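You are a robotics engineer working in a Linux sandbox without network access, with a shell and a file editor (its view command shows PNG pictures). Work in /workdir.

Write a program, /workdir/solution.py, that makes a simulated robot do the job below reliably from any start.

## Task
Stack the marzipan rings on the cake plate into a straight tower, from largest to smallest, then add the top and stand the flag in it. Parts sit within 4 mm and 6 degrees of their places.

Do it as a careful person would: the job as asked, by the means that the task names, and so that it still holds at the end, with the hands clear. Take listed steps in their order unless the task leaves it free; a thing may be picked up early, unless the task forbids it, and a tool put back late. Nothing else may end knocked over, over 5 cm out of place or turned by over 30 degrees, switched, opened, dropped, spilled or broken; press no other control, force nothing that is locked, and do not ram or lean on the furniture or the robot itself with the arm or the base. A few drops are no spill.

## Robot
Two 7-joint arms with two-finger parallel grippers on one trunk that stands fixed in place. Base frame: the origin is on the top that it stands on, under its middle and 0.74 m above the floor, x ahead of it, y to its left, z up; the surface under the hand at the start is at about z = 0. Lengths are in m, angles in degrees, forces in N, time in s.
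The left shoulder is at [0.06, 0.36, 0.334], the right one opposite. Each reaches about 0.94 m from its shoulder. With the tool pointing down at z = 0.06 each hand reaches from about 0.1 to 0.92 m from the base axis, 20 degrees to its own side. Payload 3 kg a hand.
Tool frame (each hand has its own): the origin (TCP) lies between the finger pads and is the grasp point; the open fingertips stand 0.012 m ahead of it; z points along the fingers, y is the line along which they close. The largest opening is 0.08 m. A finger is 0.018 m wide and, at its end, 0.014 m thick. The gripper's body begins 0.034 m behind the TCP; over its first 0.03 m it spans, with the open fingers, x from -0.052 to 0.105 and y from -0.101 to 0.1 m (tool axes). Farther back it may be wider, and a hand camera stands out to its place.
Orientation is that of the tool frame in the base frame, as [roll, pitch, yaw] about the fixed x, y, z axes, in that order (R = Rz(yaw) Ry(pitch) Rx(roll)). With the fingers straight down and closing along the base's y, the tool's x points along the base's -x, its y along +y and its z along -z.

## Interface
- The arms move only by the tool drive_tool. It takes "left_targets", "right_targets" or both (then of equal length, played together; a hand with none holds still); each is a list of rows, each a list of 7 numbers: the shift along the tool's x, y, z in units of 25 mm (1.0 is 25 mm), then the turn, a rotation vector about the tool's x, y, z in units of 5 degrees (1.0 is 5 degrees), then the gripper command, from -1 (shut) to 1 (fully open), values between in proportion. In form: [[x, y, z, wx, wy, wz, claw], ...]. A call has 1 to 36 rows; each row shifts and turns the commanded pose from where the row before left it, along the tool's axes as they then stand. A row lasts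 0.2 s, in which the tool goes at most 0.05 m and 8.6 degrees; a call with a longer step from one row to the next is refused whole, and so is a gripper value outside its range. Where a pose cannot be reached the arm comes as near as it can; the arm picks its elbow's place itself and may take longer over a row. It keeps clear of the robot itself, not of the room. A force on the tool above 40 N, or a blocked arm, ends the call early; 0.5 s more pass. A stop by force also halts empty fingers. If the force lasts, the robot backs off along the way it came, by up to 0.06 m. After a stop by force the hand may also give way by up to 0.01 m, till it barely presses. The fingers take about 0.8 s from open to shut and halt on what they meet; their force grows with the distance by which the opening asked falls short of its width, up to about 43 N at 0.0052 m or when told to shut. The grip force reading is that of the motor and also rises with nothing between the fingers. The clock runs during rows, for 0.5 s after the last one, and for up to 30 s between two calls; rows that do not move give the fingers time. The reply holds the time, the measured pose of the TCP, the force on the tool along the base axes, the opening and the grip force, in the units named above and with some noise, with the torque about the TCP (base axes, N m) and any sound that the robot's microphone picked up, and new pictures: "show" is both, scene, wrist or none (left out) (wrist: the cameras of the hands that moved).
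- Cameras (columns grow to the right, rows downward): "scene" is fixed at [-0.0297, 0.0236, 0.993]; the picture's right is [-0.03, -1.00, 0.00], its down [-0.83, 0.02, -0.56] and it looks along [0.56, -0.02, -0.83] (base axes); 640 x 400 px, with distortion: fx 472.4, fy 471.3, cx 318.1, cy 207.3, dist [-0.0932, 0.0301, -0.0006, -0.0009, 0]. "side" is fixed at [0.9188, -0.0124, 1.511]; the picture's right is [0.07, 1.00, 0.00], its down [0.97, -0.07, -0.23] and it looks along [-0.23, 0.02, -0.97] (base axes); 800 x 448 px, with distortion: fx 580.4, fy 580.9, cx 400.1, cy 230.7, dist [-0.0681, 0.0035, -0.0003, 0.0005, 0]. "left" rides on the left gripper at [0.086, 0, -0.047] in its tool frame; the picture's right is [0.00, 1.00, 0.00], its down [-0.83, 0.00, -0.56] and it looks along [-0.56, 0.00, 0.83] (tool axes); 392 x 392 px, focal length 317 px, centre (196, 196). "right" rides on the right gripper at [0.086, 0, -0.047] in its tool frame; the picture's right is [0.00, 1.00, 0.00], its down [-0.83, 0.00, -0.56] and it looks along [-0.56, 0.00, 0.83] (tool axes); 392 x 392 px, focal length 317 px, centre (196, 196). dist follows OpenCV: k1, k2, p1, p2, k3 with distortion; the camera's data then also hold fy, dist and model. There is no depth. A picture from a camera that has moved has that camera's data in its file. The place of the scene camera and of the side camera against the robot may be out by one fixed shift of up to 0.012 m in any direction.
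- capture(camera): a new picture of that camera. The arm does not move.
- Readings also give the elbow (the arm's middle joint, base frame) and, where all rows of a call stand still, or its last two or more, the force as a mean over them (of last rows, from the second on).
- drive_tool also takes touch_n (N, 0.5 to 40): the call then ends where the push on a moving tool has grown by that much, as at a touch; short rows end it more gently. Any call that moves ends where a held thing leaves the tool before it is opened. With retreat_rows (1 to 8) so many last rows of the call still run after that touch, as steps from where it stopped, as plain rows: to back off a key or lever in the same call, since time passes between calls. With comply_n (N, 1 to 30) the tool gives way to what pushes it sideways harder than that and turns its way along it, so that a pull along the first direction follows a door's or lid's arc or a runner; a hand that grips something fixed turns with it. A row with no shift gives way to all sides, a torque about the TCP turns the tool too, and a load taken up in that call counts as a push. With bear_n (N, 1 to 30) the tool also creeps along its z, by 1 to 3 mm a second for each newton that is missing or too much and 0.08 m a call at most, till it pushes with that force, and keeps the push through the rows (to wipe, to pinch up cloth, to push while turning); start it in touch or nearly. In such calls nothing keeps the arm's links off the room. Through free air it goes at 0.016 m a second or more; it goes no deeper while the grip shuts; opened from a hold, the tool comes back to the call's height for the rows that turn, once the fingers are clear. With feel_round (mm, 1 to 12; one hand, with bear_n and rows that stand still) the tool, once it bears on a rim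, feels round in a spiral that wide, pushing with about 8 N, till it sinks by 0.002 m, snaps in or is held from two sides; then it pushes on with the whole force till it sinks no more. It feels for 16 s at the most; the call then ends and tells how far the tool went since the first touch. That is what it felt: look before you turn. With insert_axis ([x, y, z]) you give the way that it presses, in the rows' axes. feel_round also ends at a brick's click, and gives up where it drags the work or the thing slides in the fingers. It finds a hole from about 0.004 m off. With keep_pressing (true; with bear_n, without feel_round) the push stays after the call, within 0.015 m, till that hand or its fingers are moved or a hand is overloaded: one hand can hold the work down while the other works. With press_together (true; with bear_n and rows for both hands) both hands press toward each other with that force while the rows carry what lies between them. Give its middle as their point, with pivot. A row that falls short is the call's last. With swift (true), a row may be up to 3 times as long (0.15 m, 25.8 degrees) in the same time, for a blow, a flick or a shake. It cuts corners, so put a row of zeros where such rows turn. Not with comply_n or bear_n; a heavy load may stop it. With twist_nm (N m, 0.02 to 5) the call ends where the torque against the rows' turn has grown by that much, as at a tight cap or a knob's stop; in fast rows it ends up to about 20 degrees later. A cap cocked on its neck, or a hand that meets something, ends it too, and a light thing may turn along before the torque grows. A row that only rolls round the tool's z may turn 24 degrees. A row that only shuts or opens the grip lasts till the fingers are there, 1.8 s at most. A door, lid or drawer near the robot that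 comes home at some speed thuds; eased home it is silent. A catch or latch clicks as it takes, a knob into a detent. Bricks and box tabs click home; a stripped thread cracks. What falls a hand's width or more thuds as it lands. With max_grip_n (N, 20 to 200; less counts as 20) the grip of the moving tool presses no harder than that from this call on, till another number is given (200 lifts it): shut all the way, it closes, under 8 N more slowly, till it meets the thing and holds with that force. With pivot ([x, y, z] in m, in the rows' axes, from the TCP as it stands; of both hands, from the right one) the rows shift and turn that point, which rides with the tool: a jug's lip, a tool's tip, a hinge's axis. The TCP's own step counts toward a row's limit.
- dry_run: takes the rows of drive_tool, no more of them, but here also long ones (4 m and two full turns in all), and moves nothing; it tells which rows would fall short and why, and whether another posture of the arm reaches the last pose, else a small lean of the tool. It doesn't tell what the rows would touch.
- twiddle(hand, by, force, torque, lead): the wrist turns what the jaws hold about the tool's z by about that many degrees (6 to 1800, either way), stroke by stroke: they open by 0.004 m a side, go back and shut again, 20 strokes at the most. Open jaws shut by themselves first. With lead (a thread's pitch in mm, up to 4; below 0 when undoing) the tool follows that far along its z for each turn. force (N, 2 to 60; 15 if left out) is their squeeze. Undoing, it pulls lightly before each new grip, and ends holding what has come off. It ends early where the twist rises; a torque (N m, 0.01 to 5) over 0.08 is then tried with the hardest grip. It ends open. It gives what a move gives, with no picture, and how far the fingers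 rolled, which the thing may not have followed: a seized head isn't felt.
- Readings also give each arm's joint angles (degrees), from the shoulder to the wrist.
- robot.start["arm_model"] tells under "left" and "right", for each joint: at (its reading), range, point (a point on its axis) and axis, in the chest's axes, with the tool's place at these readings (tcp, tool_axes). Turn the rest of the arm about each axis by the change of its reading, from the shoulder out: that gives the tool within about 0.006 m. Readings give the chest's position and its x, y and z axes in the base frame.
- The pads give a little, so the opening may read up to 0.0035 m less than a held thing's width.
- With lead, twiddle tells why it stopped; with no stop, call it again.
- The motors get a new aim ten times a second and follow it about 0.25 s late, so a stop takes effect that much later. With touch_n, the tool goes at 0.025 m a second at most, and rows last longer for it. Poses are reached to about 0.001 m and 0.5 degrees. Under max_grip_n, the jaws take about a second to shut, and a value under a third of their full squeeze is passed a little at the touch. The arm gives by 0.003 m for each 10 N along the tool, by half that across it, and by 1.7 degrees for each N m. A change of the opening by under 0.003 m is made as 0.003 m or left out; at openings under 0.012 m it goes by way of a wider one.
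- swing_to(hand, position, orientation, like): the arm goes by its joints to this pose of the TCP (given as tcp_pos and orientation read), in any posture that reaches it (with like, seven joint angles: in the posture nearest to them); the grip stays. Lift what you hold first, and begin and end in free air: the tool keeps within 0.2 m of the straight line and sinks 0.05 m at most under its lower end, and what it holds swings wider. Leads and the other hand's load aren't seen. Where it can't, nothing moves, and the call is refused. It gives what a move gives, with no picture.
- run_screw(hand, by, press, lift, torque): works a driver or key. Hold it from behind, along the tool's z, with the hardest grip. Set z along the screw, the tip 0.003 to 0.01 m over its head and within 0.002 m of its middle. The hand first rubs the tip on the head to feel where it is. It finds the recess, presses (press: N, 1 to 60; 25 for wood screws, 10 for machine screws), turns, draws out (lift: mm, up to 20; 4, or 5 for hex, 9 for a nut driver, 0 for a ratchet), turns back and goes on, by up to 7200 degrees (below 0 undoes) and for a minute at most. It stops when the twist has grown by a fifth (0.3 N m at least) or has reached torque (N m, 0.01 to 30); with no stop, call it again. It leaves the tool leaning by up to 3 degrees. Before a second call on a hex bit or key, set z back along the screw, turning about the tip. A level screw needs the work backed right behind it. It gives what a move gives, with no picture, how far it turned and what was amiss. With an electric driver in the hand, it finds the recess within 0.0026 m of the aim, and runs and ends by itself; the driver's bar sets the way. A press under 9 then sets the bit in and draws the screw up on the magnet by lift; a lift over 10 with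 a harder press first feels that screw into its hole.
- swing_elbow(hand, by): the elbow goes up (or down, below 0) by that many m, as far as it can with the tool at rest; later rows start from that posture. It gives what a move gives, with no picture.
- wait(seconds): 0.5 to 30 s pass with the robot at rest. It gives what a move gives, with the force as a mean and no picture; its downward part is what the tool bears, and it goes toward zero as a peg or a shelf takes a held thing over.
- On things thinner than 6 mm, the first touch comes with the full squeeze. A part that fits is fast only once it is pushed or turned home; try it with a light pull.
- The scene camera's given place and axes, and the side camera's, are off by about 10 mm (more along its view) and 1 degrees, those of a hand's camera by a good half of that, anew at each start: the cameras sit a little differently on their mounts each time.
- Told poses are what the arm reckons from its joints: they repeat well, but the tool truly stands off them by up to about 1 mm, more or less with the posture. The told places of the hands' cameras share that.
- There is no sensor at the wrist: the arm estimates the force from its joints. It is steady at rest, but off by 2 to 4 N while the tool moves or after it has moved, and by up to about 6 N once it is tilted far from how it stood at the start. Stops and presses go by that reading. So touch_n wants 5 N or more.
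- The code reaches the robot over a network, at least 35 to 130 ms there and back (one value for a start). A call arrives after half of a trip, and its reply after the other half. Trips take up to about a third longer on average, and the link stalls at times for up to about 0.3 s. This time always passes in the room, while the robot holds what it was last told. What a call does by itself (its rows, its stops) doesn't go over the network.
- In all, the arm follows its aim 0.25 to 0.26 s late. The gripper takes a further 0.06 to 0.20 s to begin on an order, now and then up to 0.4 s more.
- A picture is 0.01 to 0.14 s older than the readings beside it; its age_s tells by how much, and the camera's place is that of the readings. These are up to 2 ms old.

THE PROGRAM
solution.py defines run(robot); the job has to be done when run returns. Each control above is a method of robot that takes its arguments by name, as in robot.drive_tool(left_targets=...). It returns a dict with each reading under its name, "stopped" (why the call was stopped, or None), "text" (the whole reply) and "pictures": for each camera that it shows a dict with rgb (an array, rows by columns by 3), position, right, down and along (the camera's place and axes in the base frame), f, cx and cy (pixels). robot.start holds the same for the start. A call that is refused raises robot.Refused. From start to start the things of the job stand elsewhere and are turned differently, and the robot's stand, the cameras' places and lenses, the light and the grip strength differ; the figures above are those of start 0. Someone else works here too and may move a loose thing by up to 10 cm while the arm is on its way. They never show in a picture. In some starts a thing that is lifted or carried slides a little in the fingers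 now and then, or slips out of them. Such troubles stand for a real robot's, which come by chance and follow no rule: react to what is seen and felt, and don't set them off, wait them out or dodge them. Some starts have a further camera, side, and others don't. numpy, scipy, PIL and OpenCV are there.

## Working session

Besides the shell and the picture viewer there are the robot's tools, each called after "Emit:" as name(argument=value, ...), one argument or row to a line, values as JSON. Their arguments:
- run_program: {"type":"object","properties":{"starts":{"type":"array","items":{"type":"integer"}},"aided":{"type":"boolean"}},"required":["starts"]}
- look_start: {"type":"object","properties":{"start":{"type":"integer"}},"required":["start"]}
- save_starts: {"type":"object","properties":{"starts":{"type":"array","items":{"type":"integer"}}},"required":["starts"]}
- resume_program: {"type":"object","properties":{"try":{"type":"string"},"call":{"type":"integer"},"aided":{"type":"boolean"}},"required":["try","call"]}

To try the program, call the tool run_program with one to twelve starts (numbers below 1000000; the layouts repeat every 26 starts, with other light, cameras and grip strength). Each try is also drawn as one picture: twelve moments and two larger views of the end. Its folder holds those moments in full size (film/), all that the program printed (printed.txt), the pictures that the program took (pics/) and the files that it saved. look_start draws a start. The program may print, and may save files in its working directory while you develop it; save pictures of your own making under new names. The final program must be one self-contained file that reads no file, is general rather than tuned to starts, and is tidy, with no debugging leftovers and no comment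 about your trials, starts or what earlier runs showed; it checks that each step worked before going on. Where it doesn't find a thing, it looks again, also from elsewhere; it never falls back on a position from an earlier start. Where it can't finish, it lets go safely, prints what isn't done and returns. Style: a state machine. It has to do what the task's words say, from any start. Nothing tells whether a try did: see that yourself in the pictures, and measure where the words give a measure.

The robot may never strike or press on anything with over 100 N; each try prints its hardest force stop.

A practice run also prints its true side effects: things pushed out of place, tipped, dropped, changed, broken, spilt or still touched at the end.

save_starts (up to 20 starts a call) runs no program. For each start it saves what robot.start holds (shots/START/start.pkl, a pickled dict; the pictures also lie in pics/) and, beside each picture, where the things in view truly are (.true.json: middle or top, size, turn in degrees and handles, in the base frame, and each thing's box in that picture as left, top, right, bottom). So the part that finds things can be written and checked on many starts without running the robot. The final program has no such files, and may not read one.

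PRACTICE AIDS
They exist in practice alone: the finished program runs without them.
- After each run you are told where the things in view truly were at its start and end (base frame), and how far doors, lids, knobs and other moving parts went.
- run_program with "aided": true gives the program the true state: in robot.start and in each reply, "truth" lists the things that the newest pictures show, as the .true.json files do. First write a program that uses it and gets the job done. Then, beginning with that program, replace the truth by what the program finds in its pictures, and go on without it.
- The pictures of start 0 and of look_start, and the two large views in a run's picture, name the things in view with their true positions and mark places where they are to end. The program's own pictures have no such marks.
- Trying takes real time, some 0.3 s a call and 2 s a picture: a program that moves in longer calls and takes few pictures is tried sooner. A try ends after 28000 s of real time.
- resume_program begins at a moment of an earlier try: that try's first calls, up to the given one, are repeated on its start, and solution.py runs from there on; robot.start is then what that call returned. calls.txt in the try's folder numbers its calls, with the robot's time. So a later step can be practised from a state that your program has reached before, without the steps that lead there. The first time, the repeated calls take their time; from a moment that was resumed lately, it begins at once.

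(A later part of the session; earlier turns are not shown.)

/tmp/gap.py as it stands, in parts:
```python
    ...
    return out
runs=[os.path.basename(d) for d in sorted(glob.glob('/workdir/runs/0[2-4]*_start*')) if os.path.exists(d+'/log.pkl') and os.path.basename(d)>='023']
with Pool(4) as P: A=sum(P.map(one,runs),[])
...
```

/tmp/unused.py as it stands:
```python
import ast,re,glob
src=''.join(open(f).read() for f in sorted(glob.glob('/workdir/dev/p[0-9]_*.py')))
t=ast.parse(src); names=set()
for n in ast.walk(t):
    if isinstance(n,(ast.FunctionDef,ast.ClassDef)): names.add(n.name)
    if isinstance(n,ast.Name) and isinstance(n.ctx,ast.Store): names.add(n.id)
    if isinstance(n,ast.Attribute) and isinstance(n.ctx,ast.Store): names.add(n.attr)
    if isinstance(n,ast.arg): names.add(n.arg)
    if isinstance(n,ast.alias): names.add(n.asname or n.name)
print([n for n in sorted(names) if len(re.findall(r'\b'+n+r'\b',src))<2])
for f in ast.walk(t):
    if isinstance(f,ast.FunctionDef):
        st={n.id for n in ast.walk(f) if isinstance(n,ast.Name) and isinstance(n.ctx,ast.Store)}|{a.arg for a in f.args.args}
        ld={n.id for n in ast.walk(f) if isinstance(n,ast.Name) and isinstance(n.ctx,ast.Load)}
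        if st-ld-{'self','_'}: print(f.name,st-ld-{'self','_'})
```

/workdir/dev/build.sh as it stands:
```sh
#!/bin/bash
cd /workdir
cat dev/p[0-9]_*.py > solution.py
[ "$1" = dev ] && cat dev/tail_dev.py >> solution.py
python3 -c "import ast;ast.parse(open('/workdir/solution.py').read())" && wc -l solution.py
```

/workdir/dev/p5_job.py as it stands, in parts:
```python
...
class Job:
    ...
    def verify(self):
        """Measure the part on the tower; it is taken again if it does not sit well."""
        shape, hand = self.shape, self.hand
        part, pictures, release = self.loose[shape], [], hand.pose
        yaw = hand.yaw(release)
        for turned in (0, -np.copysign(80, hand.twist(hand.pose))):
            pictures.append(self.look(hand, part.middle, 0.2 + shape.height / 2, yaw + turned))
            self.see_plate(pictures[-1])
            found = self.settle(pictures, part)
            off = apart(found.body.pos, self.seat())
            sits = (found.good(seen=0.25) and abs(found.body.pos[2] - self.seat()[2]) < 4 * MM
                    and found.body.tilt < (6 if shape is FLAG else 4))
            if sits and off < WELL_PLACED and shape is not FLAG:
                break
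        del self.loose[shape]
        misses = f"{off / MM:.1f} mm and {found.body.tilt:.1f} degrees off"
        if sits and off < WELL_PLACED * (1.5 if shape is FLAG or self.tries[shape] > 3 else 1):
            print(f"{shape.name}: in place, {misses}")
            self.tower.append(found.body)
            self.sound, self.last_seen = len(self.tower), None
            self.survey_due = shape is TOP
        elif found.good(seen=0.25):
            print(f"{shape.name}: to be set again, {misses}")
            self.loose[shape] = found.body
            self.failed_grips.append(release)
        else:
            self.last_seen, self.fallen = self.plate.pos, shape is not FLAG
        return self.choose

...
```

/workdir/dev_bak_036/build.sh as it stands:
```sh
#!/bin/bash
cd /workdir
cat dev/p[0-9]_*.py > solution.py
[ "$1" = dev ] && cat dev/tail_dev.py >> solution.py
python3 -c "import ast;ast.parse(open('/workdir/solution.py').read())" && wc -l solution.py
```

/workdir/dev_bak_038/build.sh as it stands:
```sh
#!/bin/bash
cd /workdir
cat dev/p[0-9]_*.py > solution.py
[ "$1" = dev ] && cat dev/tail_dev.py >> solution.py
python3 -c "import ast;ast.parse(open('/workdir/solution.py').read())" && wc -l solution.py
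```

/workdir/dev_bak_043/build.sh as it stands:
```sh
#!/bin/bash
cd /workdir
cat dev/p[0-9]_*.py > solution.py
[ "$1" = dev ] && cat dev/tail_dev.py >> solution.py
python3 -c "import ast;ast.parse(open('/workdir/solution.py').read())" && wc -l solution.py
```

```bash
cd /workdir/dev; sed -e "s#0\[2-4\]\*_start\*#048_start*#" /tmp/gap.py | sed -e "s/^for lo,hi in ((0,4).*/for lo,hi in ((0,4),(4,40)):/" > /tmp/gap2.py; python3 /tmp/gap2.py; sed -e "s#0\[2-4\]\*_start\*#048_start*#" /tmp/creep.py > /tmp/creep2.py; python3 /tmp/creep2.py; grep -h "in place\|again\|moved" ../runs/048_start*/dev.txt | grep -v "^   \[" | awk '{print}' | sort | awk -F'[:,]' '{a[$1]=a[$1] $3}END{for(k in a) print k, a[k]}' | sed 's/ mm and /\//g; s/ degrees off//g' | sort
```

```text
60
1 6 gap [0.1  0.15 0.5  1.8  2.  ] dF [-0.4   0.6   2.05  2.9 ] under [0. 0.] stops 0.0
2 6 gap [0.6  0.75 1.25 2.9  3.2 ] dF [-0.75 -0.2   0.55  0.9 ] under [0. 0.] stops 0.0
3 6 gap [0.4  0.45 0.8  1.4  1.6 ] dF [-0.8  -0.05  0.4   0.7 ] under [0. 0.] stops 0.0
4 6 gap [0.8  0.85 1.15 1.6  1.8 ] dF [-1.6  -0.3   0.85  1.  ] under [0. 0.] stops 0.0
5 6 gap [-0.1   0.45  1.05  2.2   2.8 ] dF [-0.7  0.2  0.6  0.7] under [0. 0.] stops 0.0
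6 6 gap [-0.1   0.1   0.9   1.55  1.8 ] dF [-0.75 -0.4   0.55  0.8 ] under [0. 0.] stops 0.0
7 6 gap [0.2  0.35 0.55 1.2  1.3 ] dF [-1.95 -0.55  0.7   1.3 ] under [0. 0.] stops 0.0
8 6 gap [-0.3   0.3   1.3   1.85  2.  ] dF [-0.65  0.25  1.8   2.8 ] under [0. 0.] stops 0.0
9 6 gap [0.8  0.85 1.1  1.9  2.4 ] dF [-0.75 -0.05  1.3   2.  ] under [0.06 0.  ] stops 0.0
10 6 gap [0.6  0.8  1.8  2.35 2.6 ] dF [-0.65  0.    1.3   1.3 ] under [0. 0.] stops 0.0
-0.5 0 3 dF 0.23 under [0. 0.] own move 0.8
0 0.5 7 dF -0.14 under [0. 0.] own move 0.89
0.5 1 18 dF -0.07 under [0. 0.] own move 0.94
1 1.5 15 dF -0.18 under [0.02 0.  ] own move 0.84
1.5 2.5 13 dF 0.4 under [0. 0.] own move 0.59
2.5 9 4 dF 0.05 under [0. 0.] own move 0.5
lean 0 4 50 gap [-0.3   0.2   1.1   1.82] under [0.01 0.  ]
lean 4 40 10 gap [0.5  0.59 1.25 2.62] under [0. 0.]
60
0 6 placed [1.41 2.12 2.24] end [1.41 2.12 2.24] drift [0. 0.]
1 6 placed [0.5 1.  1. ] end [0.5 1.  1. ] drift [0. 0.]
2 6 placed [0.   1.21 1.41] end [0.   1.21 1.41] drift [0. 0.]
3 6 placed [0. 1. 1.] end [0. 1. 1.] drift [0. 0.]
4 6 placed [1.   1.21 1.41] end [1.   1.21 1.41] drift [0. 0.]
5 6 placed [1.41 1.41 1.41] end [1.41 1.41 1.41] drift [0. 0.]
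6 6 placed [1.21 1.41 1.41] end [1.21 1.41 1.41] drift [0. 0.]
7 6 placed [1.   1.83 2.24] end [1.   1.83 2.24] drift [0. 0.]
8 6 placed [1.21 1.41 1.41] end [1.   1.41 1.41] drift [0.17 0.  ]
9 6 placed [1.41 1.83 2.24] end [1.21 1.71 2.  ] drift [0. 0.]
105 mm ring  0.3/0.1 0.3/0.1 0.6/0.0 0.7/0.1 0.9/0.1 1.0/0.1
115 mm ring  0.3/0.1 0.4/0.1 0.5/0.1 0.6/0.1 1.0/0.1 1.3/0.1
125 mm ring  0.1/0.1 0.2/0.1 0.2/0.2 0.4/0.2 0.5/0.2 0.6/0.1
135 mm ring  0.1/0.1 0.3/0.2 0.8/0.2 1.0/0.2 1.0/0.2 1.8/0.2
145 mm ring  0.5/0.3 0.6/0.2 0.7/0.3 0.9/0.2 1.7/0.2 1.9/0.2
55 mm ring  0.5/0.0 0.8/0.0 0.8/0.0 0.9/0.0 1.1/0.0 1.3/0.0
65 mm ring  0.2/0.0 0.2/0.0 0.4/0.0 1.0/0.0 1.0/0.0 1.0/0.0
75 mm ring  0.8/0.0 0.9/0.0 1.0/0.0 1.0/0.0 1.5/0.0 1.6/0.0
85 mm ring  0.4/0.0 0.4/0.0 0.4/0.1 0.8/0.1 1.2/0.0 1.5/0.0
95 mm ring  0.4/0.1 1.1/0.0 1.2/0.0 1.4/0.1 1.5/0.0 1.7/0.0
flag  0.1/3.8 0.2/3.4 0.3/3.5 0.4/3.8 0.7/3.8 1.2/4.6
top  0.4/0.0 0.4/0.0 0.4/0.0 0.6/0.0 1.2/0.0 1.2/0.0
```

```bash
cd /workdir; grep -n -B6 -A3 "disagree" runs/048_start109/dev.txt runs/048_start111/dev.txt runs/048_start131/dev.txt | cut -c1-330 | sed 's/runs.048_//; s/F=.*gap/gap/; s/q=\[[^]]*\]//'
```

```text
start109/dev.txt-23-   [24] t=85.8 cpu=0.0 release/let_go 145 mm ring r 5 p=[0.5006, -0.0953, 0.0774] o=[-179.9, -0.1, -149.8] gap=0.03 0.0  
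start109/dev.txt-24-   [25] t=87.6 cpu=0.0 verify/look/travel 145 mm ring r 6 p=[0.4429, -0.0567, 0.157] o=[-179.9, -0.1, -149.8] gap=0.0795 0.0  
start109/dev.txt-25-145 mm ring: in place, 0.6 mm and 0.2 degrees off
start109/dev.txt-26-   [26] t=91.9 cpu=0.9 inspect/look/use/travel 135 mm ring r 14 p=[0.6602, -0.4602, 0.3326] o=[179.9, -0.2, 179.8] gap=0.0795 0.1  
start109/dev.txt-27-   [27] t=95.7 cpu=0.1 inspect/look/travel 135 mm ring l 16 p=[0.4302, 0.1922, 0.1663] o=[179.9, 0.0, 90.2] gap=0.08 0.0  
start109/dev.txt-28-   [28] t=97.8 cpu=0.4 inspect/travel 135 mm ring l 6 p=[0.4852, 0.1452, 0.0712] o=[179.9, 0.1, 90.3] gap=0.0338 0.1   MOVED 135 mm ring [0.427 0.144 0.02 ]->[0.427 0.192 0.02 ] tilt 0
start109/dev.txt:29:135 mm ring: the two views of it disagree
start109/dev.txt-30-   [29] t=99.9 cpu=0.3 recover 135 mm ring l 6 p=[0.485, 0.1454, 0.1114] o=[179.9, 0.1, 90.3] gap=0.0338 0.0  
start109/dev.txt-31-   [30] t=102.3 cpu=0.6 inspect/look/travel 135 mm ring l 6 p=[0.4285, 0.1932, 0.1676] o=[-180.0, 0.0, 89.8] gap=0.0795 0.1  
start109/dev.txt-32-   [31] t=105.4 cpu=0.9 inspect/travel 135 mm ring l 8 p=[0.4779, 0.2206, 0.0693] o=[-179.6, 0.2, 120.2] gap=0.0338 0.2  
--
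start111/dev.txt-10-   [10] t=41.8 cpu=0.0 calibrate/look/travel 145 mm ring r 9 p=[0.41, -0.1131, 0.2393] o=[-180.0, -0.3, -160.2] gap=0.08 0.0  
start111/dev.txt-11-   [11] t=44.0 cpu=0.0 calibrate/look/travel 145 mm ring r 8 p=[0.4486, -0.013, 0.152] o=[180.0, 12.1, -135.2] gap=0.08 0.0  
start111/dev.txt-12-   [12] t=47.3 cpu=0.1 calibrate/look/travel 145 mm ring r 13 p=[0.5006, -0.1672, 0.3118] o=[179.7, -15.0, -89.8] gap=0.08 0.0  
start111/dev.txt-13-   [13] t=50.1 cpu=0.1 calibrate/look/travel 145 mm ring r 11 p=[0.5578, -0.1021, 0.2223] o=[179.9, 0.0, -45.1] gap=0.08 0.0  
start111/dev.txt-14-   [14] t=62.2 cpu=8.3 inspect/look/travel 145 mm ring r 16 p=[0.4158, -0.3806, 0.172] o=[180.0, 0.3, -139.8] gap=0.08 0.1  
start111/dev.txt-15-   [15] t=64.4 cpu=0.4 inspect/travel 145 mm ring r 6 p=[0.4944, -0.396, 0.073] o=[-179.8, 0.0, -140.2] gap=0.0343 0.1   MOVED 145 mm ring [ 0.454 -0.348  0.02 ]->[ 0.471 -0.287  0.02 ] tilt 0
start111/dev.txt:16:145 mm ring: the two views of it disagree
start111/dev.txt-17-   [16] t=66.4 cpu=0.2 recover 145 mm ring r 6 p=[0.4946, -0.3962, 0.1128] o=[-179.8, 0.0, -140.2] gap=0.0343 0.1  
start111/dev.txt-18-   [17] t=68.6 cpu=0.4 inspect/look/travel 145 mm ring r 6 p=[0.4145, -0.3805, 0.1737] o=[179.8, 0.0, -139.9] gap=0.08 0.0  
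start111/dev.txt-19-   [18] t=71.5 cpu=0.9 inspect/travel 145 mm ring r 7 p=[0.5207, -0.3267, 0.0731] o=[-179.9, 0.0, -130.0] gap=0.0343 0.1  
--
start131/dev.txt-73-   [74] t=230.2 cpu=0.1 verify/look/travel 115 mm ring l 6 p=[0.5186, 0.028, 0.2056] o=[179.9, 0.1, 79.9] gap=0.08 0.0  
start131/dev.txt-74-115 mm ring: in place, 1.3 mm and 0.1 degrees off
start131/dev.txt-75-   [75] t=235.0 cpu=0.8 inspect/look/use/travel 105 mm ring l 17 p=[0.659, 0.461, 0.3341] o=[-179.8, 0.1, -179.7] gap=0.08 0.1  
start131/dev.txt-76-   [76] t=237.3 cpu=0.0 inspect/look/use 105 mm ring l swing_to p=[0.66, 0.4602, 0.3344] o=[179.8, -0.1, -179.8] gap=0.08 0.1  
start131/dev.txt-77-   [77] t=240.2 cpu=0.1 inspect/look/travel 105 mm ring r 11 p=[0.467, -0.2225, 0.1566] o=[-179.9, -0.2, -130.1] gap=0.08 0.0  
start131/dev.txt-78-   [78] t=242.7 cpu=0.6 inspect/travel 105 mm ring r 6 p=[0.5259, -0.2203, 0.0706] o=[179.9, 0.0, -130.0] gap=0.0338 0.0   MOVED 105 mm ring [ 0.492 -0.193  0.02 ]->[ 0.463 -0.236  0.02 ] tilt 0
start131/dev.txt:79:105 mm ring: the two views of it disagree
start131/dev.txt-80-   [79] t=244.5 cpu=0.2 recover 105 mm ring r 5 p=[0.526, -0.2202, 0.1108] o=[179.9, 0.0, -130.0] gap=0.0338 0.3  
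start131/dev.txt-81-   [80] t=246.7 cpu=0.6 inspect/look/travel 105 mm ring r 5 p=[0.4669, -0.2233, 0.1565] o=[179.9, 0.0, -130.1] gap=0.08 0.1  
start131/dev.txt-82-   [81] t=249.3 cpu=0.7 inspect/travel 105 mm ring r 6 p=[0.5006, -0.2579, 0.0708] o=[-180.0, 0.0, -119.8] gap=0.0342 0.1  
```

```bash
cd /workdir; for f in runs/0[1-4]*_start*/printed.txt; do d=$(dirname $f); if [ -f $d/dev.txt ] && grep -q "TEST" $d/dev.txt; then continue; fi; grep -H "slipped" $f; done | sed 's/.*printed.txt://' | sort | uniq -c | sort -rn; ls -d runs/0[1-4]*_start* | wc -l; grep -l "^top: it slipped\|^flag: it slipped" runs/*/printed.txt; for f in runs/0[2-4]*_start*/printed.txt; do grep -H "Not done" $f; done | cut -c1-150
```

```text
     11 125 mm ring: it slipped out of the fingers
      9 145 mm ring: it slipped out of the fingers
      9 115 mm ring: it slipped out of the fingers
      8 135 mm ring: it slipped out of the fingers
      8 105 mm ring: it slipped out of the fingers
      6 85 mm ring: it slipped out of the fingers
      6 75 mm ring: it slipped out of the fingers
      5 95 mm ring: it slipped out of the fingers
      5 65 mm ring: it slipped out of the fingers
      3 top: it slipped out of the fingers
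      2 55 mm ring: it slipped out of the fingers
160
runs/022_start50/printed.txt
runs/024_start62/printed.txt
runs/024_start64/printed.txt
runs/020_start12/printed.txt:Not done: 145 mm ring, 135 mm ring, 125 mm ring, 115 mm ring, 105 mm ring, 95 mm ring, 85 mm ring, 75 mm ring, 65 mm ring
runs/020_start45/printed.txt:Not done: 145 mm ring, 135 mm ring, 125 mm ring, 115 mm ring, 105 mm ring, 95 mm ring, 85 mm ring, 75 mm ring, 65 mm ring
runs/021_start12/printed.txt:Not done: 135 mm ring, 125 mm ring, 115 mm ring, 105 mm ring, 95 mm ring, 85 mm ring, 75 mm ring, 65 mm ring, 55 mm ring,
runs/021_start45/printed.txt:Not done: 145 mm ring, 135 mm ring, 125 mm ring, 115 mm ring, 105 mm ring, 95 mm ring, 85 mm ring, 75 mm ring, 65 mm ring
runs/021_start46/printed.txt:Not done: 135 mm ring, 125 mm ring, 115 mm ring, 105 mm ring, 95 mm ring, 85 mm ring, 75 mm ring, 65 mm ring, 55 mm ring,
runs/021_start48/printed.txt:Not done: 135 mm ring, 125 mm ring, 115 mm ring, 105 mm ring, 95 mm ring, 85 mm ring, 75 mm ring, 65 mm ring, 55 mm ring,
runs/022_start49/printed.txt:Not done: 65 mm ring, 55 mm ring, top, flag
runs/022_start54/printed.txt:Not done: 95 mm ring, 85 mm ring, 75 mm ring, 65 mm ring, 55 mm ring, top, flag
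runs/024_start60/printed.txt:Not done: 75 mm ring, 65 mm ring, 55 mm ring, top, flag
runs/024_start61/printed.txt:Not done: 65 mm ring, 55 mm ring, top, flag
runs/024_start64/printed.txt:Not done: top, flag
runs/025_start64/printed.txt:Not done: 105 mm ring, 95 mm ring, 85 mm ring, 75 mm ring, 65 mm ring, 55 mm ring, top, flag
runs/025_start66/printed.txt:Not done: 145 mm ring, 135 mm ring, 125 mm ring, 115 mm ring, 105 mm ring, 95 mm ring, 85 mm ring, 75 mm ring, 65 mm ring
runs/026_start64/printed.txt:Not done: 145 mm ring, 135 mm ring, 125 mm ring, 115 mm ring, 105 mm ring, 95 mm ring, 85 mm ring, 75 mm ring, 65 mm ring
runs/026_start73/printed.txt:Not done: 115 mm ring, 105 mm ring, 95 mm ring, 85 mm ring, 75 mm ring, 65 mm ring, 55 mm ring, top, flag
runs/026_start74/printed.txt:Not done: 75 mm ring, 65 mm ring, 55 mm ring, top, flag
runs/026_start75/printed.txt:Not done: 55 mm ring, top, flag
runs/029_start74/printed.txt:Not done: 75 mm ring, 65 mm ring, 55 mm ring, top, flag
runs/032_start83/printed.txt:Not done: 85 mm ring, 75 mm ring, 65 mm ring, 55 mm ring, top, flag
runs/032_start85/printed.txt:Not done: 95 mm ring, 85 mm ring, 75 mm ring, 65 mm ring, 55 mm ring, top, flag
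runs/034_start92/printed.txt:Not done: 105 mm ring, 95 mm ring, 85 mm ring, 75 mm ring, 65 mm ring, 55 mm ring, top, flag
runs/039_start1000/printed.txt:Not done: top, flag
runs/041_start1000/printed.txt:Not done: top, flag
```

```bash
cd /workdir/dev; cat p1_shapes.py
```

```text
"""Stack the marzipan rings on the cake plate, add the top and stand the flag in it.

Every part is round about an axis, so each is found by fitting its outline to the
pictures of the hand cameras.  The same fit calibrates those cameras, tells how a part
lies in the fingers and checks it once it is set down.  Lengths are in metres and
angles in degrees; a part's place is the middle of its underside.
"""
from collections import Counter, namedtuple
from itertools import product

import cv2
import numpy as np
from scipy.ndimage import map_coordinates
from scipy.optimize import least_squares
from scipy.spatial.distance import cdist
from scipy.spatial.transform import Rotation

MM = 0.001
UP = np.array([0.0, 0.0, 1.0])


# ------------------------------------------------------------------ geometry

def unit(v):
    return v / np.maximum(np.linalg.norm(v, axis=-1, keepdims=True), 1e-12)


def turn(axis, degrees):
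    return Rotation.from_euler(axis, degrees, degrees=True).as_matrix()


def rotation(vector):
    return Rotation.from_rotvec(vector).as_matrix()


def lean_vector(axis):
    """Rotation vector of the shortest turn from straight up to the axis."""
    hinge = np.array([-axis[1], axis[0], 0.0])
    return unit(hinge) * np.arctan2(np.linalg.norm(hinge), axis[2])


def angle_between(a, b):
    return float(np.degrees(np.arccos(np.clip(a @ b, -1, 1))))


def spokes(count):
    """Unit vectors spread evenly round the z axis."""
    angles = np.arange(count) * 2 * np.pi / count
    return np.stack([np.cos(angles), np.sin(angles), np.zeros(count)], axis=1)


def box_distance(points, low, high):
    """Distance of points from a box, below zero inside it."""
    beyond = np.maximum(np.subtract(low, points), np.subtract(points, high))
    return np.linalg.norm(np.maximum(beyond, 0), axis=-1) + np.minimum(beyond.max(axis=-1), 0)


def box_corners(low, high):
    return np.array(list(product(*zip(low, high))))


def box_points(low, high, step):
    return np.array(list(product(*(np.linspace(a, b, int((b - a) / step) + 2)
                                   for a, b in zip(low, high)))))


def apart(a, b):
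    """Level distance between two places."""
    return float(np.linalg.norm((a - b)[:2]))


class Pose(namedtuple("Pose", "pos axes")):
    """A place with three axes (the columns of a rotation matrix)."""

    def carried(self, start, end):
        """The pose after the motion that takes one pose to another."""
        return Pose(end.world(start.local(self.pos)), end.axes @ start.axes.T @ self.axes)

    def shifted(self, offset):
        return Pose(self.pos + offset, self.axes)

    def backed(self, distance):
        return self.shifted(-distance * self.axes[:, 2])

    def local(self, points):
        return (points - self.pos) @ self.axes

    def world(self, points):
        return self.pos + np.asarray(points) @ self.axes.T


TOOL = Pose(np.zeros(3), np.eye(3))


# -------------------------------------------------------------------- shapes

# An outline is where the line of sight grazes a profile of (radius, height) corners,
# from outside (side 1) or inside (side -1).  The channel falls across it in the
# direction of `fall`.  With `facing`, it only counts where a surface with that normal
# faces the camera.  A `stark` one also shows against marzipan behind it.
Outline = namedtuple("Outline", "profile side channel fall facing stark",
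                     defaults=(1, None, False))
# A probe tells a shape roughly from above: the channel is high on one circle at this
# height and low on the others.
Probe = namedtuple("Probe", "channel height high lows")


def profile(*corners):
    return np.array(corners, dtype=float) * MM


class Shape:
    def __init__(self, name, outer, outlines, probe, inner=None):
        self.name, self.outlines, self.probe = name, outlines, probe
        self.radius, self.height = outer.max(axis=0)
        self.levels = np.linspace(0, self.height, int(self.height / (4 * MM)) + 2)
        self.outer = np.interp(self.levels, outer[:, 1], outer[:, 0])
        self.inner = (np.zeros_like(self.levels) if inner is None
                      else np.interp(self.levels, inner[:, 1], inner[:, 0]))
        self.surface = np.concatenate([
            spokes(int(radius / MM) + 4) * radius + UP * z
            for radii in (self.outer, self.inner) for radius, z in zip(radii, self.levels)
            if radius > 0])


WALL = 18 * MM
RING_OUTSIDE = profile((6.3, 0), (8.9, 1.1), (8.8, 11.6), (6.5, 15.7), (2, 17))
RING_INSIDE = profile((-5, 0), (-7.6, 1.1), (-8.4, 5.8), (-8.1, 11.6), (-5.9, 15.7), (-2, 17))


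def ring_shape(diameter):
    middle = (diameter - WALL) / 2
    outer, inner = RING_OUTSIDE + [middle, 0], RING_INSIDE + [middle, 0]
    return Shape(f"{diameter / MM:.0f} mm ring", outer,
                 [Outline(outer, 1, "crust"), Outline(inner, -1, "crust", -1, (-1, 0)),
                  Outline(inner, -1, "crust", -1, (1, 0), True)],
                 Probe("crust", 8 * MM, middle, (middle + 17 * MM, max(middle - 15 * MM, 0))),
                 inner)


RINGS = [ring_shape(diameter * MM) for diameter in range(145, 50, -10)]

TOP_BODY = profile((19.4, 0), (20.9, 2), (20.8, 16), (16.9, 22), (11, 25.3), (4.5, 27.5))
TOP = Shape("top", TOP_BODY,
            [Outline(TOP_BODY[:3], 1, "warmth", 1, (0.8, 0.6)),
             Outline(TOP_BODY[3:4], 1, "warmth", -1, (0.8, 0.6), True),
             Outline(TOP_BODY[3:5], 1, "colour", 1, (-0.75, -0.66), True),
             Outline(TOP_BODY[5:], 1, "warmth", 1, (-1, 0), True)],
            Probe("warmth", 13 * MM, 14 * MM, (30 * MM,)))

PLATE_FLOOR = 11 * MM
PLATE = Shape("plate", profile((88, 0), (92, 14), (92, 18)),
              [Outline(profile((85.4, 17.5)), 1, "white")],
              Probe("red", 16 * MM, 80 * MM, (92 * MM,)),
              profile((1, 0), (1, 10), (79, 12), (86, 18)))

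HOLDER_BODY = profile((13.8, 0), (13.8, 15))
HOLDER = Shape("flag holder", HOLDER_BODY, [Outline(HOLDER_BODY[1:], 1, "red")],
               Probe("green", 12 * MM, 8 * MM, (22 * MM,)))

POLE_RADIUS = 2 * MM
FLAG = Shape("flag", profile((2, 0), (2, 95), (6.15, 96), (6.15, 106)),
             [Outline(profile((6.15, 96)), 1, "brass", 1, (1, 0)),
              Outline(profile((2, 4.8)), 1, "straw", 1, (1, 0))], None)
CLOTH = np.array([(out, z) for out in range(6, 47, 4) for z in range(57, 90, 4)]) * MM


class Body:
    """A shape at a place.

    `side` points to the flag's cloth, or to where a ring has been gripped: that leaves
    its opposite side a little out of round.
    """

    def __init__(self, shape, pos, axis=UP, side=(0, 0, 0)):
        self.shape, self.side = shape, np.array(side, dtype=float)
        self.pos, self.axis = np.array(pos, dtype=float), unit(np.array(axis, dtype=float))

    def copy(self):
        return Body(self.shape, self.pos, self.axis, self.side)

    def upright(self, pos):
        return Body(self.shape, pos, UP, self.side)

    def flipped(self):
        """The ring that has the same outline as this one and lies the other way up."""
        rise = RING_OUTSIDE[1:3, 1].sum()
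        return Body(self.shape, self.pos + rise * self.axis, -self.axis, self.side)

    @property
    def frame(self):
        return Pose(self.pos, rotation(lean_vector(self.axis)))

    @property
    def middle(self):
        return self.pos + self.axis * self.shape.height / 2

    @property
    def tilt(self):
        return angle_between(self.axis, UP)

    def carried(self, start, end):
        """The body after the motion that takes one pose to another."""
        spin = end.axes @ start.axes.T
        return Body(self.shape, end.world(start.local(self.pos)), spin @ self.axis,
                    spin @ self.side)

    def swung(self, vector, height):
        """The body turned by a rotation vector about the point at this height on its axis."""
        pivot = self.pos + height * self.axis
        return self.carried(Pose(pivot, np.eye(3)), Pose(pivot, rotation(vector)))

    @property
    def lowest(self):
        return self.pos[2] - self.shape.radius * np.sin(np.radians(self.tilt))

    def cloth_points(self, direction):
        out = unit(direction - (direction @ self.axis) * self.axis)
        return self.pos + CLOTH[:, :1] * out + CLOTH[:, 1:] * self.axis

    def points(self):
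        points = self.frame.world(self.shape.surface)
        if self.shape is FLAG:
            return np.concatenate([points, self.cloth_points(self.side)])
        return points

    def covers(self, eye, points, margin):
        """Which lines of sight through the points meet the body, before or behind them."""
        frame, shape = self.frame, self.shape
        eye, rays = frame.local(eye), (points - eye) @ frame.axes
        rise = np.where(np.abs(rays[:, 2:]) > 1e-9, rays[:, 2:], 1e-9)
        reach = (shape.levels - eye[2]) / rise
        radii = np.hypot(eye[0] + reach * rays[:, :1], eye[1] + reach * rays[:, 1:2])
        hits = (((radii < shape.outer + margin) & (reach > 0)).any(axis=1)
                & (radii > shape.inner - margin).any(axis=1))
        if shape is FLAG:
            cloth = frame.local(self.cloth_points(self.side)) - eye
            misses = np.linalg.norm(np.cross(unit(rays)[:, None], cloth), axis=-1)
            hits |= misses.min(axis=1) < margin + 3 * MM
        return hits

    def struck(self, eye, rays):
        """Where rays from above first meet the body, and which of them do."""
        frame, shape = self.frame, self.shape
        start, steps = frame.local(eye), rays @ frame.axes
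        levels = np.arange(shape.height, 0, -0.2 * MM)
        reach = (levels - start[2]) / np.minimum(steps[:, 2:], -1e-3)
        radii = np.hypot(start[0] + reach * steps[:, :1], start[1] + reach * steps[:, 1:2])
        inside = ((radii < np.interp(levels, shape.levels, shape.outer))
                  & (radii > np.interp(levels, shape.levels, shape.inner)))
        first = reach[np.arange(len(rays)), inside.argmax(axis=1)]
        return eye + first[:, None] * rays, inside.any(axis=1)

    def outlines(self, eye):
        """Yield each outline seen from the eye with its points and their normals."""
        frame = self.frame
        local_eye = frame.local(eye)
        for outline in self.shape.outlines:
            corners = outline.profile
            out = spokes(int(np.clip(corners[:, 0].max() / MM * 2.5, 28, 140)))
            sight = np.arctan2(corners[:, 0] - (out @ local_eye)[:, None],
                               local_eye[2] - corners[:, 1])
            grazed = np.argmax(outline.side * sight, axis=1)
            sight = sight[np.arange(len(out)), grazed, None]
            points = out * corners[grazed, :1] + UP * corners[grazed, 1:]
            normals = outline.fall * (out * np.cos(sight) + UP * np.sin(sight))
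            keep = (out @ (self.side @ frame.axes) > -0.3) | (self.shape is FLAG)
            if outline.facing:
                surface = out * outline.facing[0] + UP * outline.facing[1]
                keep &= (unit(local_eye - points) * surface).sum(axis=1) > 0
            if outline.side < 0:
                keep &= ~self.covers(eye, frame.world(points + 0.8 * MM * normals), 0)
            yield outline, frame.world(points[keep]), normals[keep] @ frame.axes.T
        if self.shape is FLAG:
            across = unit(np.cross(self.axis, self.pos - eye))
            for normal in (across, -across):
                heights = np.arange(7, 88 if normal @ self.side < 0.1 else 50, 4) * MM
                yield (Outline(None, 1, "straw"),
                       self.pos + heights[:, None] * self.axis + POLE_RADIUS * normal,
                       np.tile(normal, (len(heights), 1)))


def finger_boxes(gap):
    """Tip and root of the finger on the tool's +y side, as boxes in the tool frame."""
    return (([-9 * MM, gap / 2, -0.06], [9 * MM, gap / 2 + 14 * MM, 12 * MM]),
            ([-11 * MM, gap / 2 + 4 * MM, -0.06], [11 * MM, gap / 2 + 28 * MM, -12 * MM]))
```

```bash
cd /workdir/dev; sed -n 140,520p p2_vision.py
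```

```text
    def axes_of(shot):
        axes = np.stack([shot["right"], shot["down"], shot["along"]], axis=1)
        return Rotation.from_matrix(axes).as_matrix()


Edges = namedtuple("Edges", "points normals pixels found seen")
EDGE_STEP = 20
EDGE_BLOOM = 0.4


def find_edges(picture, body, others, reach):
    """Search the picture across the body's outlines, up to `reach` to either side."""
    eye, axes = picture.pose
    results = [(np.zeros((0, 3)), np.zeros((0, 2)), np.zeros((0, 2)), np.zeros(0, dtype=bool))]
    total = 0
    for outline, points, normals in body.outlines(eye):
        total += len(points)
        keep = picture.shows(points)
        for other in others:
            if not outline.stark or other.middle[2] > body.middle[2] - 8 * MM:
                keep &= ~other.covers(eye, points + MM * normals, 1.2 * MM)
        if not keep.any():
            continue
        points, normals = points[keep], unit((normals[keep] @ axes)[:, :2])
        pixels, depth = picture.project(points)
        depth = np.median(depth)
        span = max(2.5, reach * picture.focal / depth)
        offsets = np.arange(-round(2 * span) - 3, round(2 * span) + 4) / 2
        lines = pixels[:, None] + offsets[:, None] * normals[:, None]
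        along = (normals[:, ::-1] * [1, -1])[:, None]
        image = picture.channel(outline.channel, depth)
        values = sum(picture.read(image, lines + k * along) for k in (-0.8, 0, 0.8)) / 3
        steps = values[:, :-6] - values[:, 6:]
        sharp = steps + values[:, 2:-4] - values[:, 4:-2]
        if outline.channel == "colour":
            steps, sharp = (np.linalg.norm(v, axis=-1) for v in (steps, sharp))
        offsets = offsets[3:-3]
        peaks = (sharp[:, 1:-1] >= sharp[:, :-2]) & (sharp[:, 1:-1] > sharp[:, 2:])
        liking = peaks * sharp[:, 1:-1] * np.exp(-0.6 * (offsets[1:-1] / span) ** 2)
        rows, best = np.arange(len(points)), liking.argmax(axis=1) + 1
        before, at, after = (sharp[rows, best + k] for k in (-1, 0, 1))
        shift = offsets[best] + 0.25 * (before - after) / np.minimum(before - 2 * at + after, -1e-6)
        found = (liking.max(axis=1) > 0) & (steps[rows, best] > EDGE_STEP)
        results.append((body.frame.local(points), normals,
                        pixels + np.where(found, shift - EDGE_BLOOM, 0)[:, None] * normals, found))
    points, normals, pixels, found = map(np.concatenate, zip(*results))
    return Edges(points, normals, pixels, found, len(points) / total)


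def edge_misses(picture, body, edges):
    """Miss of each edge point, in units of its usual scatter, and that unit in pixels."""
    pixels, depth = picture.project(body.frame.world(edges.points))
    scatter = np.hypot(0.5, 0.3 * MM * picture.focal / depth)
    return ((pixels - edges.pixels) * edges.normals).sum(axis=1) / scatter, scatter


class Match(namedtuple("Match", "body share seen")):
    """`seen` is how much of the outline was in view, `share` how much of that was there."""

    @property
    def merit(self):
        return self.share * min(self.seen / 0.25, 1)

    def good(self, seen=0.35):
        return self.seen >= seen and self.share >= 0.65


def compare(pictures, body, others):
    hits, seen = [], 0
    for picture in pictures:
        edges = find_edges(picture, body, others, 1.5 * MM)
        hits.extend(edges.found & (np.abs(edge_misses(picture, body, edges)[0]) < 2.2))
        seen += edges.seen
    return Match(body, sum(hits) / max(len(hits), 1), seen)


# What is known of a body beforehand: the spreads along three axes of its point at the
# height `pivot`, and of its tilt about these axes.
Belief = namedtuple("Belief", "shift tilt pivot axes", defaults=(0, np.eye(3)))
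LEVEL = Belief((0.03, 0.03, 0.5 * MM), (0.3, 0.3, 0.3))
LOOSE = Belief((0.03, 0.03, 6 * MM), (12, 12, 12))
NEARBY = Belief((3 * MM, 3 * MM, MM), (1, 1, 1))
STACKED = Belief((4 * MM, 4 * MM, 0.3 * MM), (0.2, 0.2, 0.2))
PRESENTED = Belief((4 * MM, 4 * MM, 4 * MM), (8, 8, 8))
STANDING = Belief((MM, MM, 1.5 * MM), (4, 4, 4))
WIDEST = np.array([16, 12, 8, 5, 3, 1.5, 1.5]) * MM
WIDE = np.array([8, 5, 3, 1.5, 1.5]) * MM
NARROW = np.array([4, 2, 1.5]) * MM
SHARED_ERROR = 3


def fit(sightings, beliefs, others=(), reaches=WIDE, camera=None):
    """Move bodies, and calibrate a camera if given, till outlines and edges agree.

    `sightings` are (picture, body) pairs; `beliefs` maps each body to its Belief.
    """
    slots = {body: slice(6 * i, 6 * i + 6) for i, body in enumerate(beliefs)}
    believed = {body: body.copy() for body in beliefs}
    size = 6 * len(beliefs) + (12 if camera else 0)
    for reach in reaches:
        measured = [(picture, body, find_edges(picture, body,
                                               [o for o in others if o is not body], reach))
                    for picture, body in sightings]
        for _ in range(3):
            normal, pull = np.zeros((size, size)), np.zeros(size)
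            for picture, body, edges in measured:
                misses, scatter = edge_misses(picture, body, edges)
                points = body.frame.world(edges.points)
                local = picture.pose.local(points)
                across = (edges.normals * local[:, :2]).sum(axis=1) / local[:, 2]
                slope = np.column_stack([edges.normals, -across])
                slope *= (picture.focal / local[:, 2] / scatter)[:, None]
                in_base = slope @ picture.pose.axes.T
                rows = np.zeros((len(points), size))
                rows[:, slots[body]] = np.hstack([in_base, np.cross(points - body.pos, in_base)])
                if camera:
                    told, screws = picture.posture
                    by_tool = np.hstack([in_base, np.cross(points - told.pos, in_base)])
                    rows[:, -12:] = -np.hstack([slope, np.cross(local, slope), by_tool @ screws.T])
                weights = edges.found / (1 + (misses * MM / reach) ** 2) / SHARED_ERROR ** 2
                normal += rows.T @ (rows * weights[:, None])
                pull -= rows.T @ (misses * weights)
            for body, belief in beliefs.items():
                axes = np.kron(np.eye(2), belief.axes)
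                spread = np.concatenate([belief.shift, np.radians(belief.tilt)])
                lever = np.eye(6)
                lever[:3, 3:] = np.cross(belief.pivot * body.axis, np.eye(3))
                stiffness = lever.T @ axes @ np.diag(spread ** -2.0) @ axes.T @ lever
                drift = np.concatenate([body.pos - believed[body].pos,
                                        np.cross(believed[body].axis, body.axis)])
                normal[slots[body], slots[body]] += stiffness
                pull[slots[body]] -= stiffness @ drift
            if camera:
                stiffness = camera.stiffness([picture.posture for picture, _ in sightings])
                normal[-12:, -12:] += stiffness
                pull[-12:] -= stiffness @ camera.errors
            step = np.linalg.solve(normal, pull)
            for body, slot in slots.items():
                body.pos = body.pos + step[slot][:3]
                body.axis = rotation(step[slot][3:]) @ body.axis
            if camera:
                camera.errors = camera.errors + step[-12:]


def match(pictures, guess, belief, others, reaches=WIDE):
    body = guess.copy()
    fit([(picture, body) for picture in pictures], {body: belief}, others, reaches)
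    return compare(pictures, body, others)


def best_match(pictures, guesses, belief, others, reaches=WIDE, certain=0.88):
    """Fit from one guess after another, till one of them leaves no doubt."""
    best = None
    for guess in guesses:
        found = match(pictures, guess, belief, others, reaches)
        if not best or found.merit > best.merit + 0.04:
            best = found
        if best.share > certain:
            break
    return best


def match_loose(pictures, guess, others):
    """Fit a part that may lean.  The smaller it is, the farther it leans over an edge."""
    shape = guess.shape
    if shape is FLAG:
        guesses = [guess.upright(guess.pos).swung(0.07 * hinge, 0) for hinge in spokes(6)]
        return best_match(pictures, [guess, *guesses], STANDING, others)
    found = match(pictures, guess, LOOSE, others)
    if found.share > 0.8 or shape.radius > 0.035:
        return found
    lower = guess.upright(guess.middle - UP * (shape.height / 2 + 4 * MM))
    guesses = [lower.swung(hinge * 9 * MM / shape.radius, shape.height / 2) for hinge in spokes(6)]
    return best_match(pictures, [found.body, *guesses], LOOSE, others, WIDEST[1:])


def match_holder(pictures, guess):
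    guesses = [guess.upright(guess.pos + out * radius)
               for radius in (0.011, 0.022) for out in spokes(round(radius / 0.0018))]
    return best_match(pictures, [guess, *guesses], LEVEL, ())


def match_held(picture, load, pivot, others):
    """Fit the top or the flag, which may have slid or swung in the fingers since the grip."""
    body = load.carried(TOOL, picture.tool)
    belief = Belief((0.7 * MM, 0.7 * MM, 3 * MM), (0.7, 0.7, 1), pivot, picture.tool.axes)
    if body.shape is FLAG:
        # From a guess that is too high, the knob's upper edge would pass for its lower one.
        body.pos = body.pos - 3 * MM * body.axis
    else:
        found = match([picture], body, belief, others, WIDE[1:])
        if found.share > 0.75:
            return found
    guesses = [body.swung(np.radians(swing) * picture.tool.axes[:, 1], pivot)
               for swing in sorted(range(-40, 41, 4), key=abs)]
    return best_match([picture], guesses, belief._replace(tilt=(0.7, 3, 1)), others, WIDE[1:], 0.95)


class Imprint:
    """A ring's icing as seen when it is gripped, to follow it in the fingers.

    A slide is six numbers: a shift and a rotation vector in the tool frame.
    """

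    SPREAD = np.array([5 * MM, 2 * MM, 5 * MM, 0.1, 0.2, 0.07])
    SLIDES = np.array(list(product(np.arange(-9, 10, 1.5) * MM, [0], np.arange(-3, 13, 1.5) * MM,
                                   np.arange(-3, 4) * 0.07, np.arange(-4, 5) * 0.09, [0])))

    def __init__(self, picture, load):
        self.body, self.slide = load, np.zeros(6)
        body = load.carried(TOOL, picture.tool)
        rays = picture.rays(3)
        points, hit = body.struck(picture.pose.pos, rays.reshape(-1, 3))
        hit = (hit & picture.shows(points)).reshape(rays.shape[:2]).astype(np.uint8)
        inner = cv2.erode(hit, np.ones((5, 5))).ravel() > 0
        self.points = picture.tool.local(points[inner])
        self.looks = [self.sample(picture, image, self.slide, self.points)
                      for image in self.images(picture)]

    @staticmethod
    def images(picture):
        image = picture.channel("icing", 1)
        return [cv2.GaussianBlur(image, (0, 0), blur) for blur in (3, 1)]

    @staticmethod
    def sample(picture, image, slides, points):
        """The image at the points after each slide, with mean 0 and spread 1."""
        moved = points @ np.swapaxes(rotation(slides[..., 3:]), -1, -2) + slides[..., None, :3]
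        pixels = picture.project(picture.tool.world(moved))[0]
        values = map_coordinates(image, [pixels[..., 1], pixels[..., 0]], order=1, mode="nearest")
        values -= values.mean(axis=-1, keepdims=True)
        return values / (values.std(axis=-1, keepdims=True) + 1e-6)

    def follow(self, picture):
        """The part as it now lies in the tool frame, or None if it is not recognised."""
        images = self.images(picture)
        seen = np.flatnonzero(picture.shows(picture.tool.world(self.points), 0))

        def refine(slide):
            for image, look in zip(images, self.looks):
                def misses(scaled):
                    values = self.sample(picture, image, scaled * self.SPREAD, self.points[seen])
                    return np.concatenate([np.tanh(values - look[seen]) / 2, scaled])

                slide = least_squares(misses, slide / self.SPREAD, diff_step=1e-3,
                                      xtol=1e-3).x * self.SPREAD
            values = self.sample(picture, images[1], slide, self.points[seen])
            return np.mean(values * self.looks[1][seen]), slide

        likeness, slide = refine(self.slide)
        if likeness < 0.85:
            few = seen[::len(seen) // 300 + 1]
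            rough = self.sample(picture, images[0], self.SLIDES, self.points[few])
            likeliest = self.SLIDES[np.argsort(-rough @ self.looks[0][few])[:6]]
            likeness, slide = max([(likeness, slide), *map(refine, likeliest)],
                                  key=lambda result: result[0])
        if likeness < 0.6:
            return None
        self.slide = slide
        return self.body.carried(TOOL, Pose(slide[:3], rotation(slide[3:])))


def likely_places(picture, shape, z, count):
    """Places on the level z where the picture looks most like the shape."""
    probe, cell = shape.probe, 2.5 * MM
    values, places = picture.from_above(probe.channel, z + probe.height, cell)
    rim = int(max(probe.lows) / cell) + 2
    padded = np.pad(values, rim, constant_values=np.nan)

    def shifted(offset):
        row, column = rim + np.round(offset[:2] / cell).astype(int)
        return padded[row:row + values.shape[0], column:column + values.shape[1]]

    score = np.zeros_like(values)
    for out in spokes(24):
        low = np.max([shifted(out * radius) for radius in probe.lows], axis=0)
        score += np.nan_to_num(np.clip(shifted(out * probe.high) - low, -20, 70)) / 24
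    score = cv2.GaussianBlur(score, (0, 0), 1)
    peaks = np.argwhere((score == cv2.dilate(score, np.ones((9, 9)))) & (score > 14))
    peaks = sorted(map(tuple, peaks), key=lambda peak: -score[peak])
    return [places[peak] - UP * probe.height for peak in peaks[:count]]


def iced(picture, ring):
    """Whether the ring shows its iced face.  Its underside is plain."""
    radii = ring.shape.radius - np.arange(5, 12, 2) * MM
    points = ring.frame.world(radii[:, None, None] * spokes(300) + 15 * MM * UP)
    values = picture.read(picture.channel("icing", 1), picture.project(points)[0])
    return np.ptp(np.percentile(values[picture.shows(points)], [50, 95])) > 0.13


def cloth_share(pictures, flag, direction):
    """Share of a cloth flying in this direction that shows red in the pictures."""
    points = flag.cloth_points(direction)
    red = []
    for picture in pictures:
        pixels = picture.project(points)[0][None]
        values = picture.read(picture.channel("cloth", 1), pixels)[0]
        red.extend(values[picture.shows(points)] > 40)
    return sum(red) / max(len(red), len(points))


def fly_cloth(pictures, flag):
    """Turn the flag's cloth to where the pictures show it; return how much of it they show."""
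    directions = spokes(36) @ flag.frame.axes.T
    shares = np.array([cloth_share(pictures, flag, direction) for direction in directions])
    best = np.argmax(shares + (np.roll(shares, 1) + np.roll(shares, -1)) / 2)
    flag.side = directions[best]
    return shares[best]


BOARD_HEIGHT = 11.2 * MM
# The board's corners, measured from the flag holder, which is a part of it.
BOARD = (np.array([-0.295, -0.481]), np.array([0.045, 0.379]))


def board_contrast(picture, board):
    """How clearly the picture shows the edges of a dark board at this pose."""
    corners = np.column_stack([box_corners(*BOARD)[[0, 1, 3, 2]], np.zeros(4)])
    sides = np.roll(corners, -1, axis=0) - corners
    rim = corners + np.linspace(0.05, 0.95, 25)[:, None, None] * sides
    outward = 9 * MM * unit(np.cross(UP, sides))
    inside, outside = (board.world(rim + k * outward).reshape(-1, 3) for k in (-1, 1))
    inner, outer = (picture.read(picture.rgb, picture.project(points)[0][None])[0]
                    for points in (inside, outside))
    steps = np.minimum(np.linalg.norm(outer - inner, axis=1), 60)
    steps = steps[picture.shows(inside) & picture.shows(outside)]
    return steps.sum() / max(len(steps), 30)


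def stray_marzipan(picture, bodies, board, plate):
    """Votes by pixel: for marzipan over the board that is none of the bodies, against all else.

    The middle of the plate has no vote, as it reflects the rings.
    """
    marzipan = (picture.channel("icing", 1) < 0.5) & (picture.channel("warmth", 1) > 20)
    marzipan = cv2.morphologyEx(marzipan.astype(np.uint8), cv2.MORPH_CLOSE, np.ones((5, 5))) > 0
    marzipan = marzipan[::2, ::2]
    eye, rays = picture.pose.pos, picture.rays(2).reshape(-1, 3)
    ground = eye + rays * (BOARD_HEIGHT - eye[2]) / np.minimum(rays[:, 2:], -0.01)
    plain = picture.shows(eye + 0.2 * rays)
    plain &= np.linalg.norm(ground - plate.pos, axis=1) > RINGS[0].radius
    for body in bodies:
        plain &= ~body.covers(eye, eye + rays, 2.5 * MM)
    over_board = box_distance(board.local(ground)[:, :2], *BOARD) < -5 * MM
    votes = plain * np.where(marzipan.ravel(), over_board, -2.0)
    return cv2.pyrUp(votes.reshape(marzipan.shape))


def find_tumbled(pictures, shape, bodies, board, plate):
    """Find a part that lies any way up, by trying poses against its silhouettes."""
    maps = [stray_marzipan(picture, bodies, board, plate) for picture in pictures]

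    def votes(points):
        return np.mean([picture.read(stray, picture.project(points)[0])
                        for picture, stray in zip(pictures, maps)], axis=0)

    random = np.random.default_rng(0)
    cloud = plate.pos + random.uniform([-0.2, -0.2, 0], [0.2, 0.2, 0.25], (800, 800, 3))
    cloud = cloud[votes(cloud) > 0.3]
    if len(cloud) < 30:
        return None
    circles = product(shape.radius - np.array([3, 15]) * MM, (-5 * MM, 5 * MM))
    core = np.concatenate([spokes(12) @ turn("z", 7.5 * k) * radius + z * UP
                           for k, (radius, z) in enumerate(circles)])
    spins = Rotation.random(20000, random).as_matrix()
    middles = random.choice(cloud, len(spins)) - spins @ core[0]
    for scale in 0.7 ** np.arange(9):
        scores = votes(middles[:, None] + core @ spins.swapaxes(1, 2)).mean(axis=1)
        best = np.argsort(-scores)[:100]
        middle, axis = middles[best[0]], spins[best[0], :, 2]
        middles = middles[best].repeat(30, axis=0) + random.normal(0, 8 * MM * scale, (3000, 3))
        spins = rotation(random.normal(0, 0.25 * scale, (3000, 3))) @ spins[best].repeat(30, axis=0)
    axis = np.copysign(1, axis @ (UP + 0.2 * unit(middle - plate.pos))) * axis
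    return Body(shape, middle - 8 * MM * axis, axis) if scores.max() > 0.2 else None
```

```bash
cd /workdir; dev/build.sh; python3 /tmp/unused.py; awk 'length>100' solution.py; grep -n "DEV\|open(\|pickle\|truth" solution.py; python3 -m pyflakes solution.py 2>&1 | head; cp -r dev dev_bak_049; cp solution.py /tmp/final_candidate3.py; md5sum solution.py
```

```text
1958 solution.py
[]
python3.13: No module named pyflakes
80b9529b579469a97539f1beff6a94bb  solution.py
```

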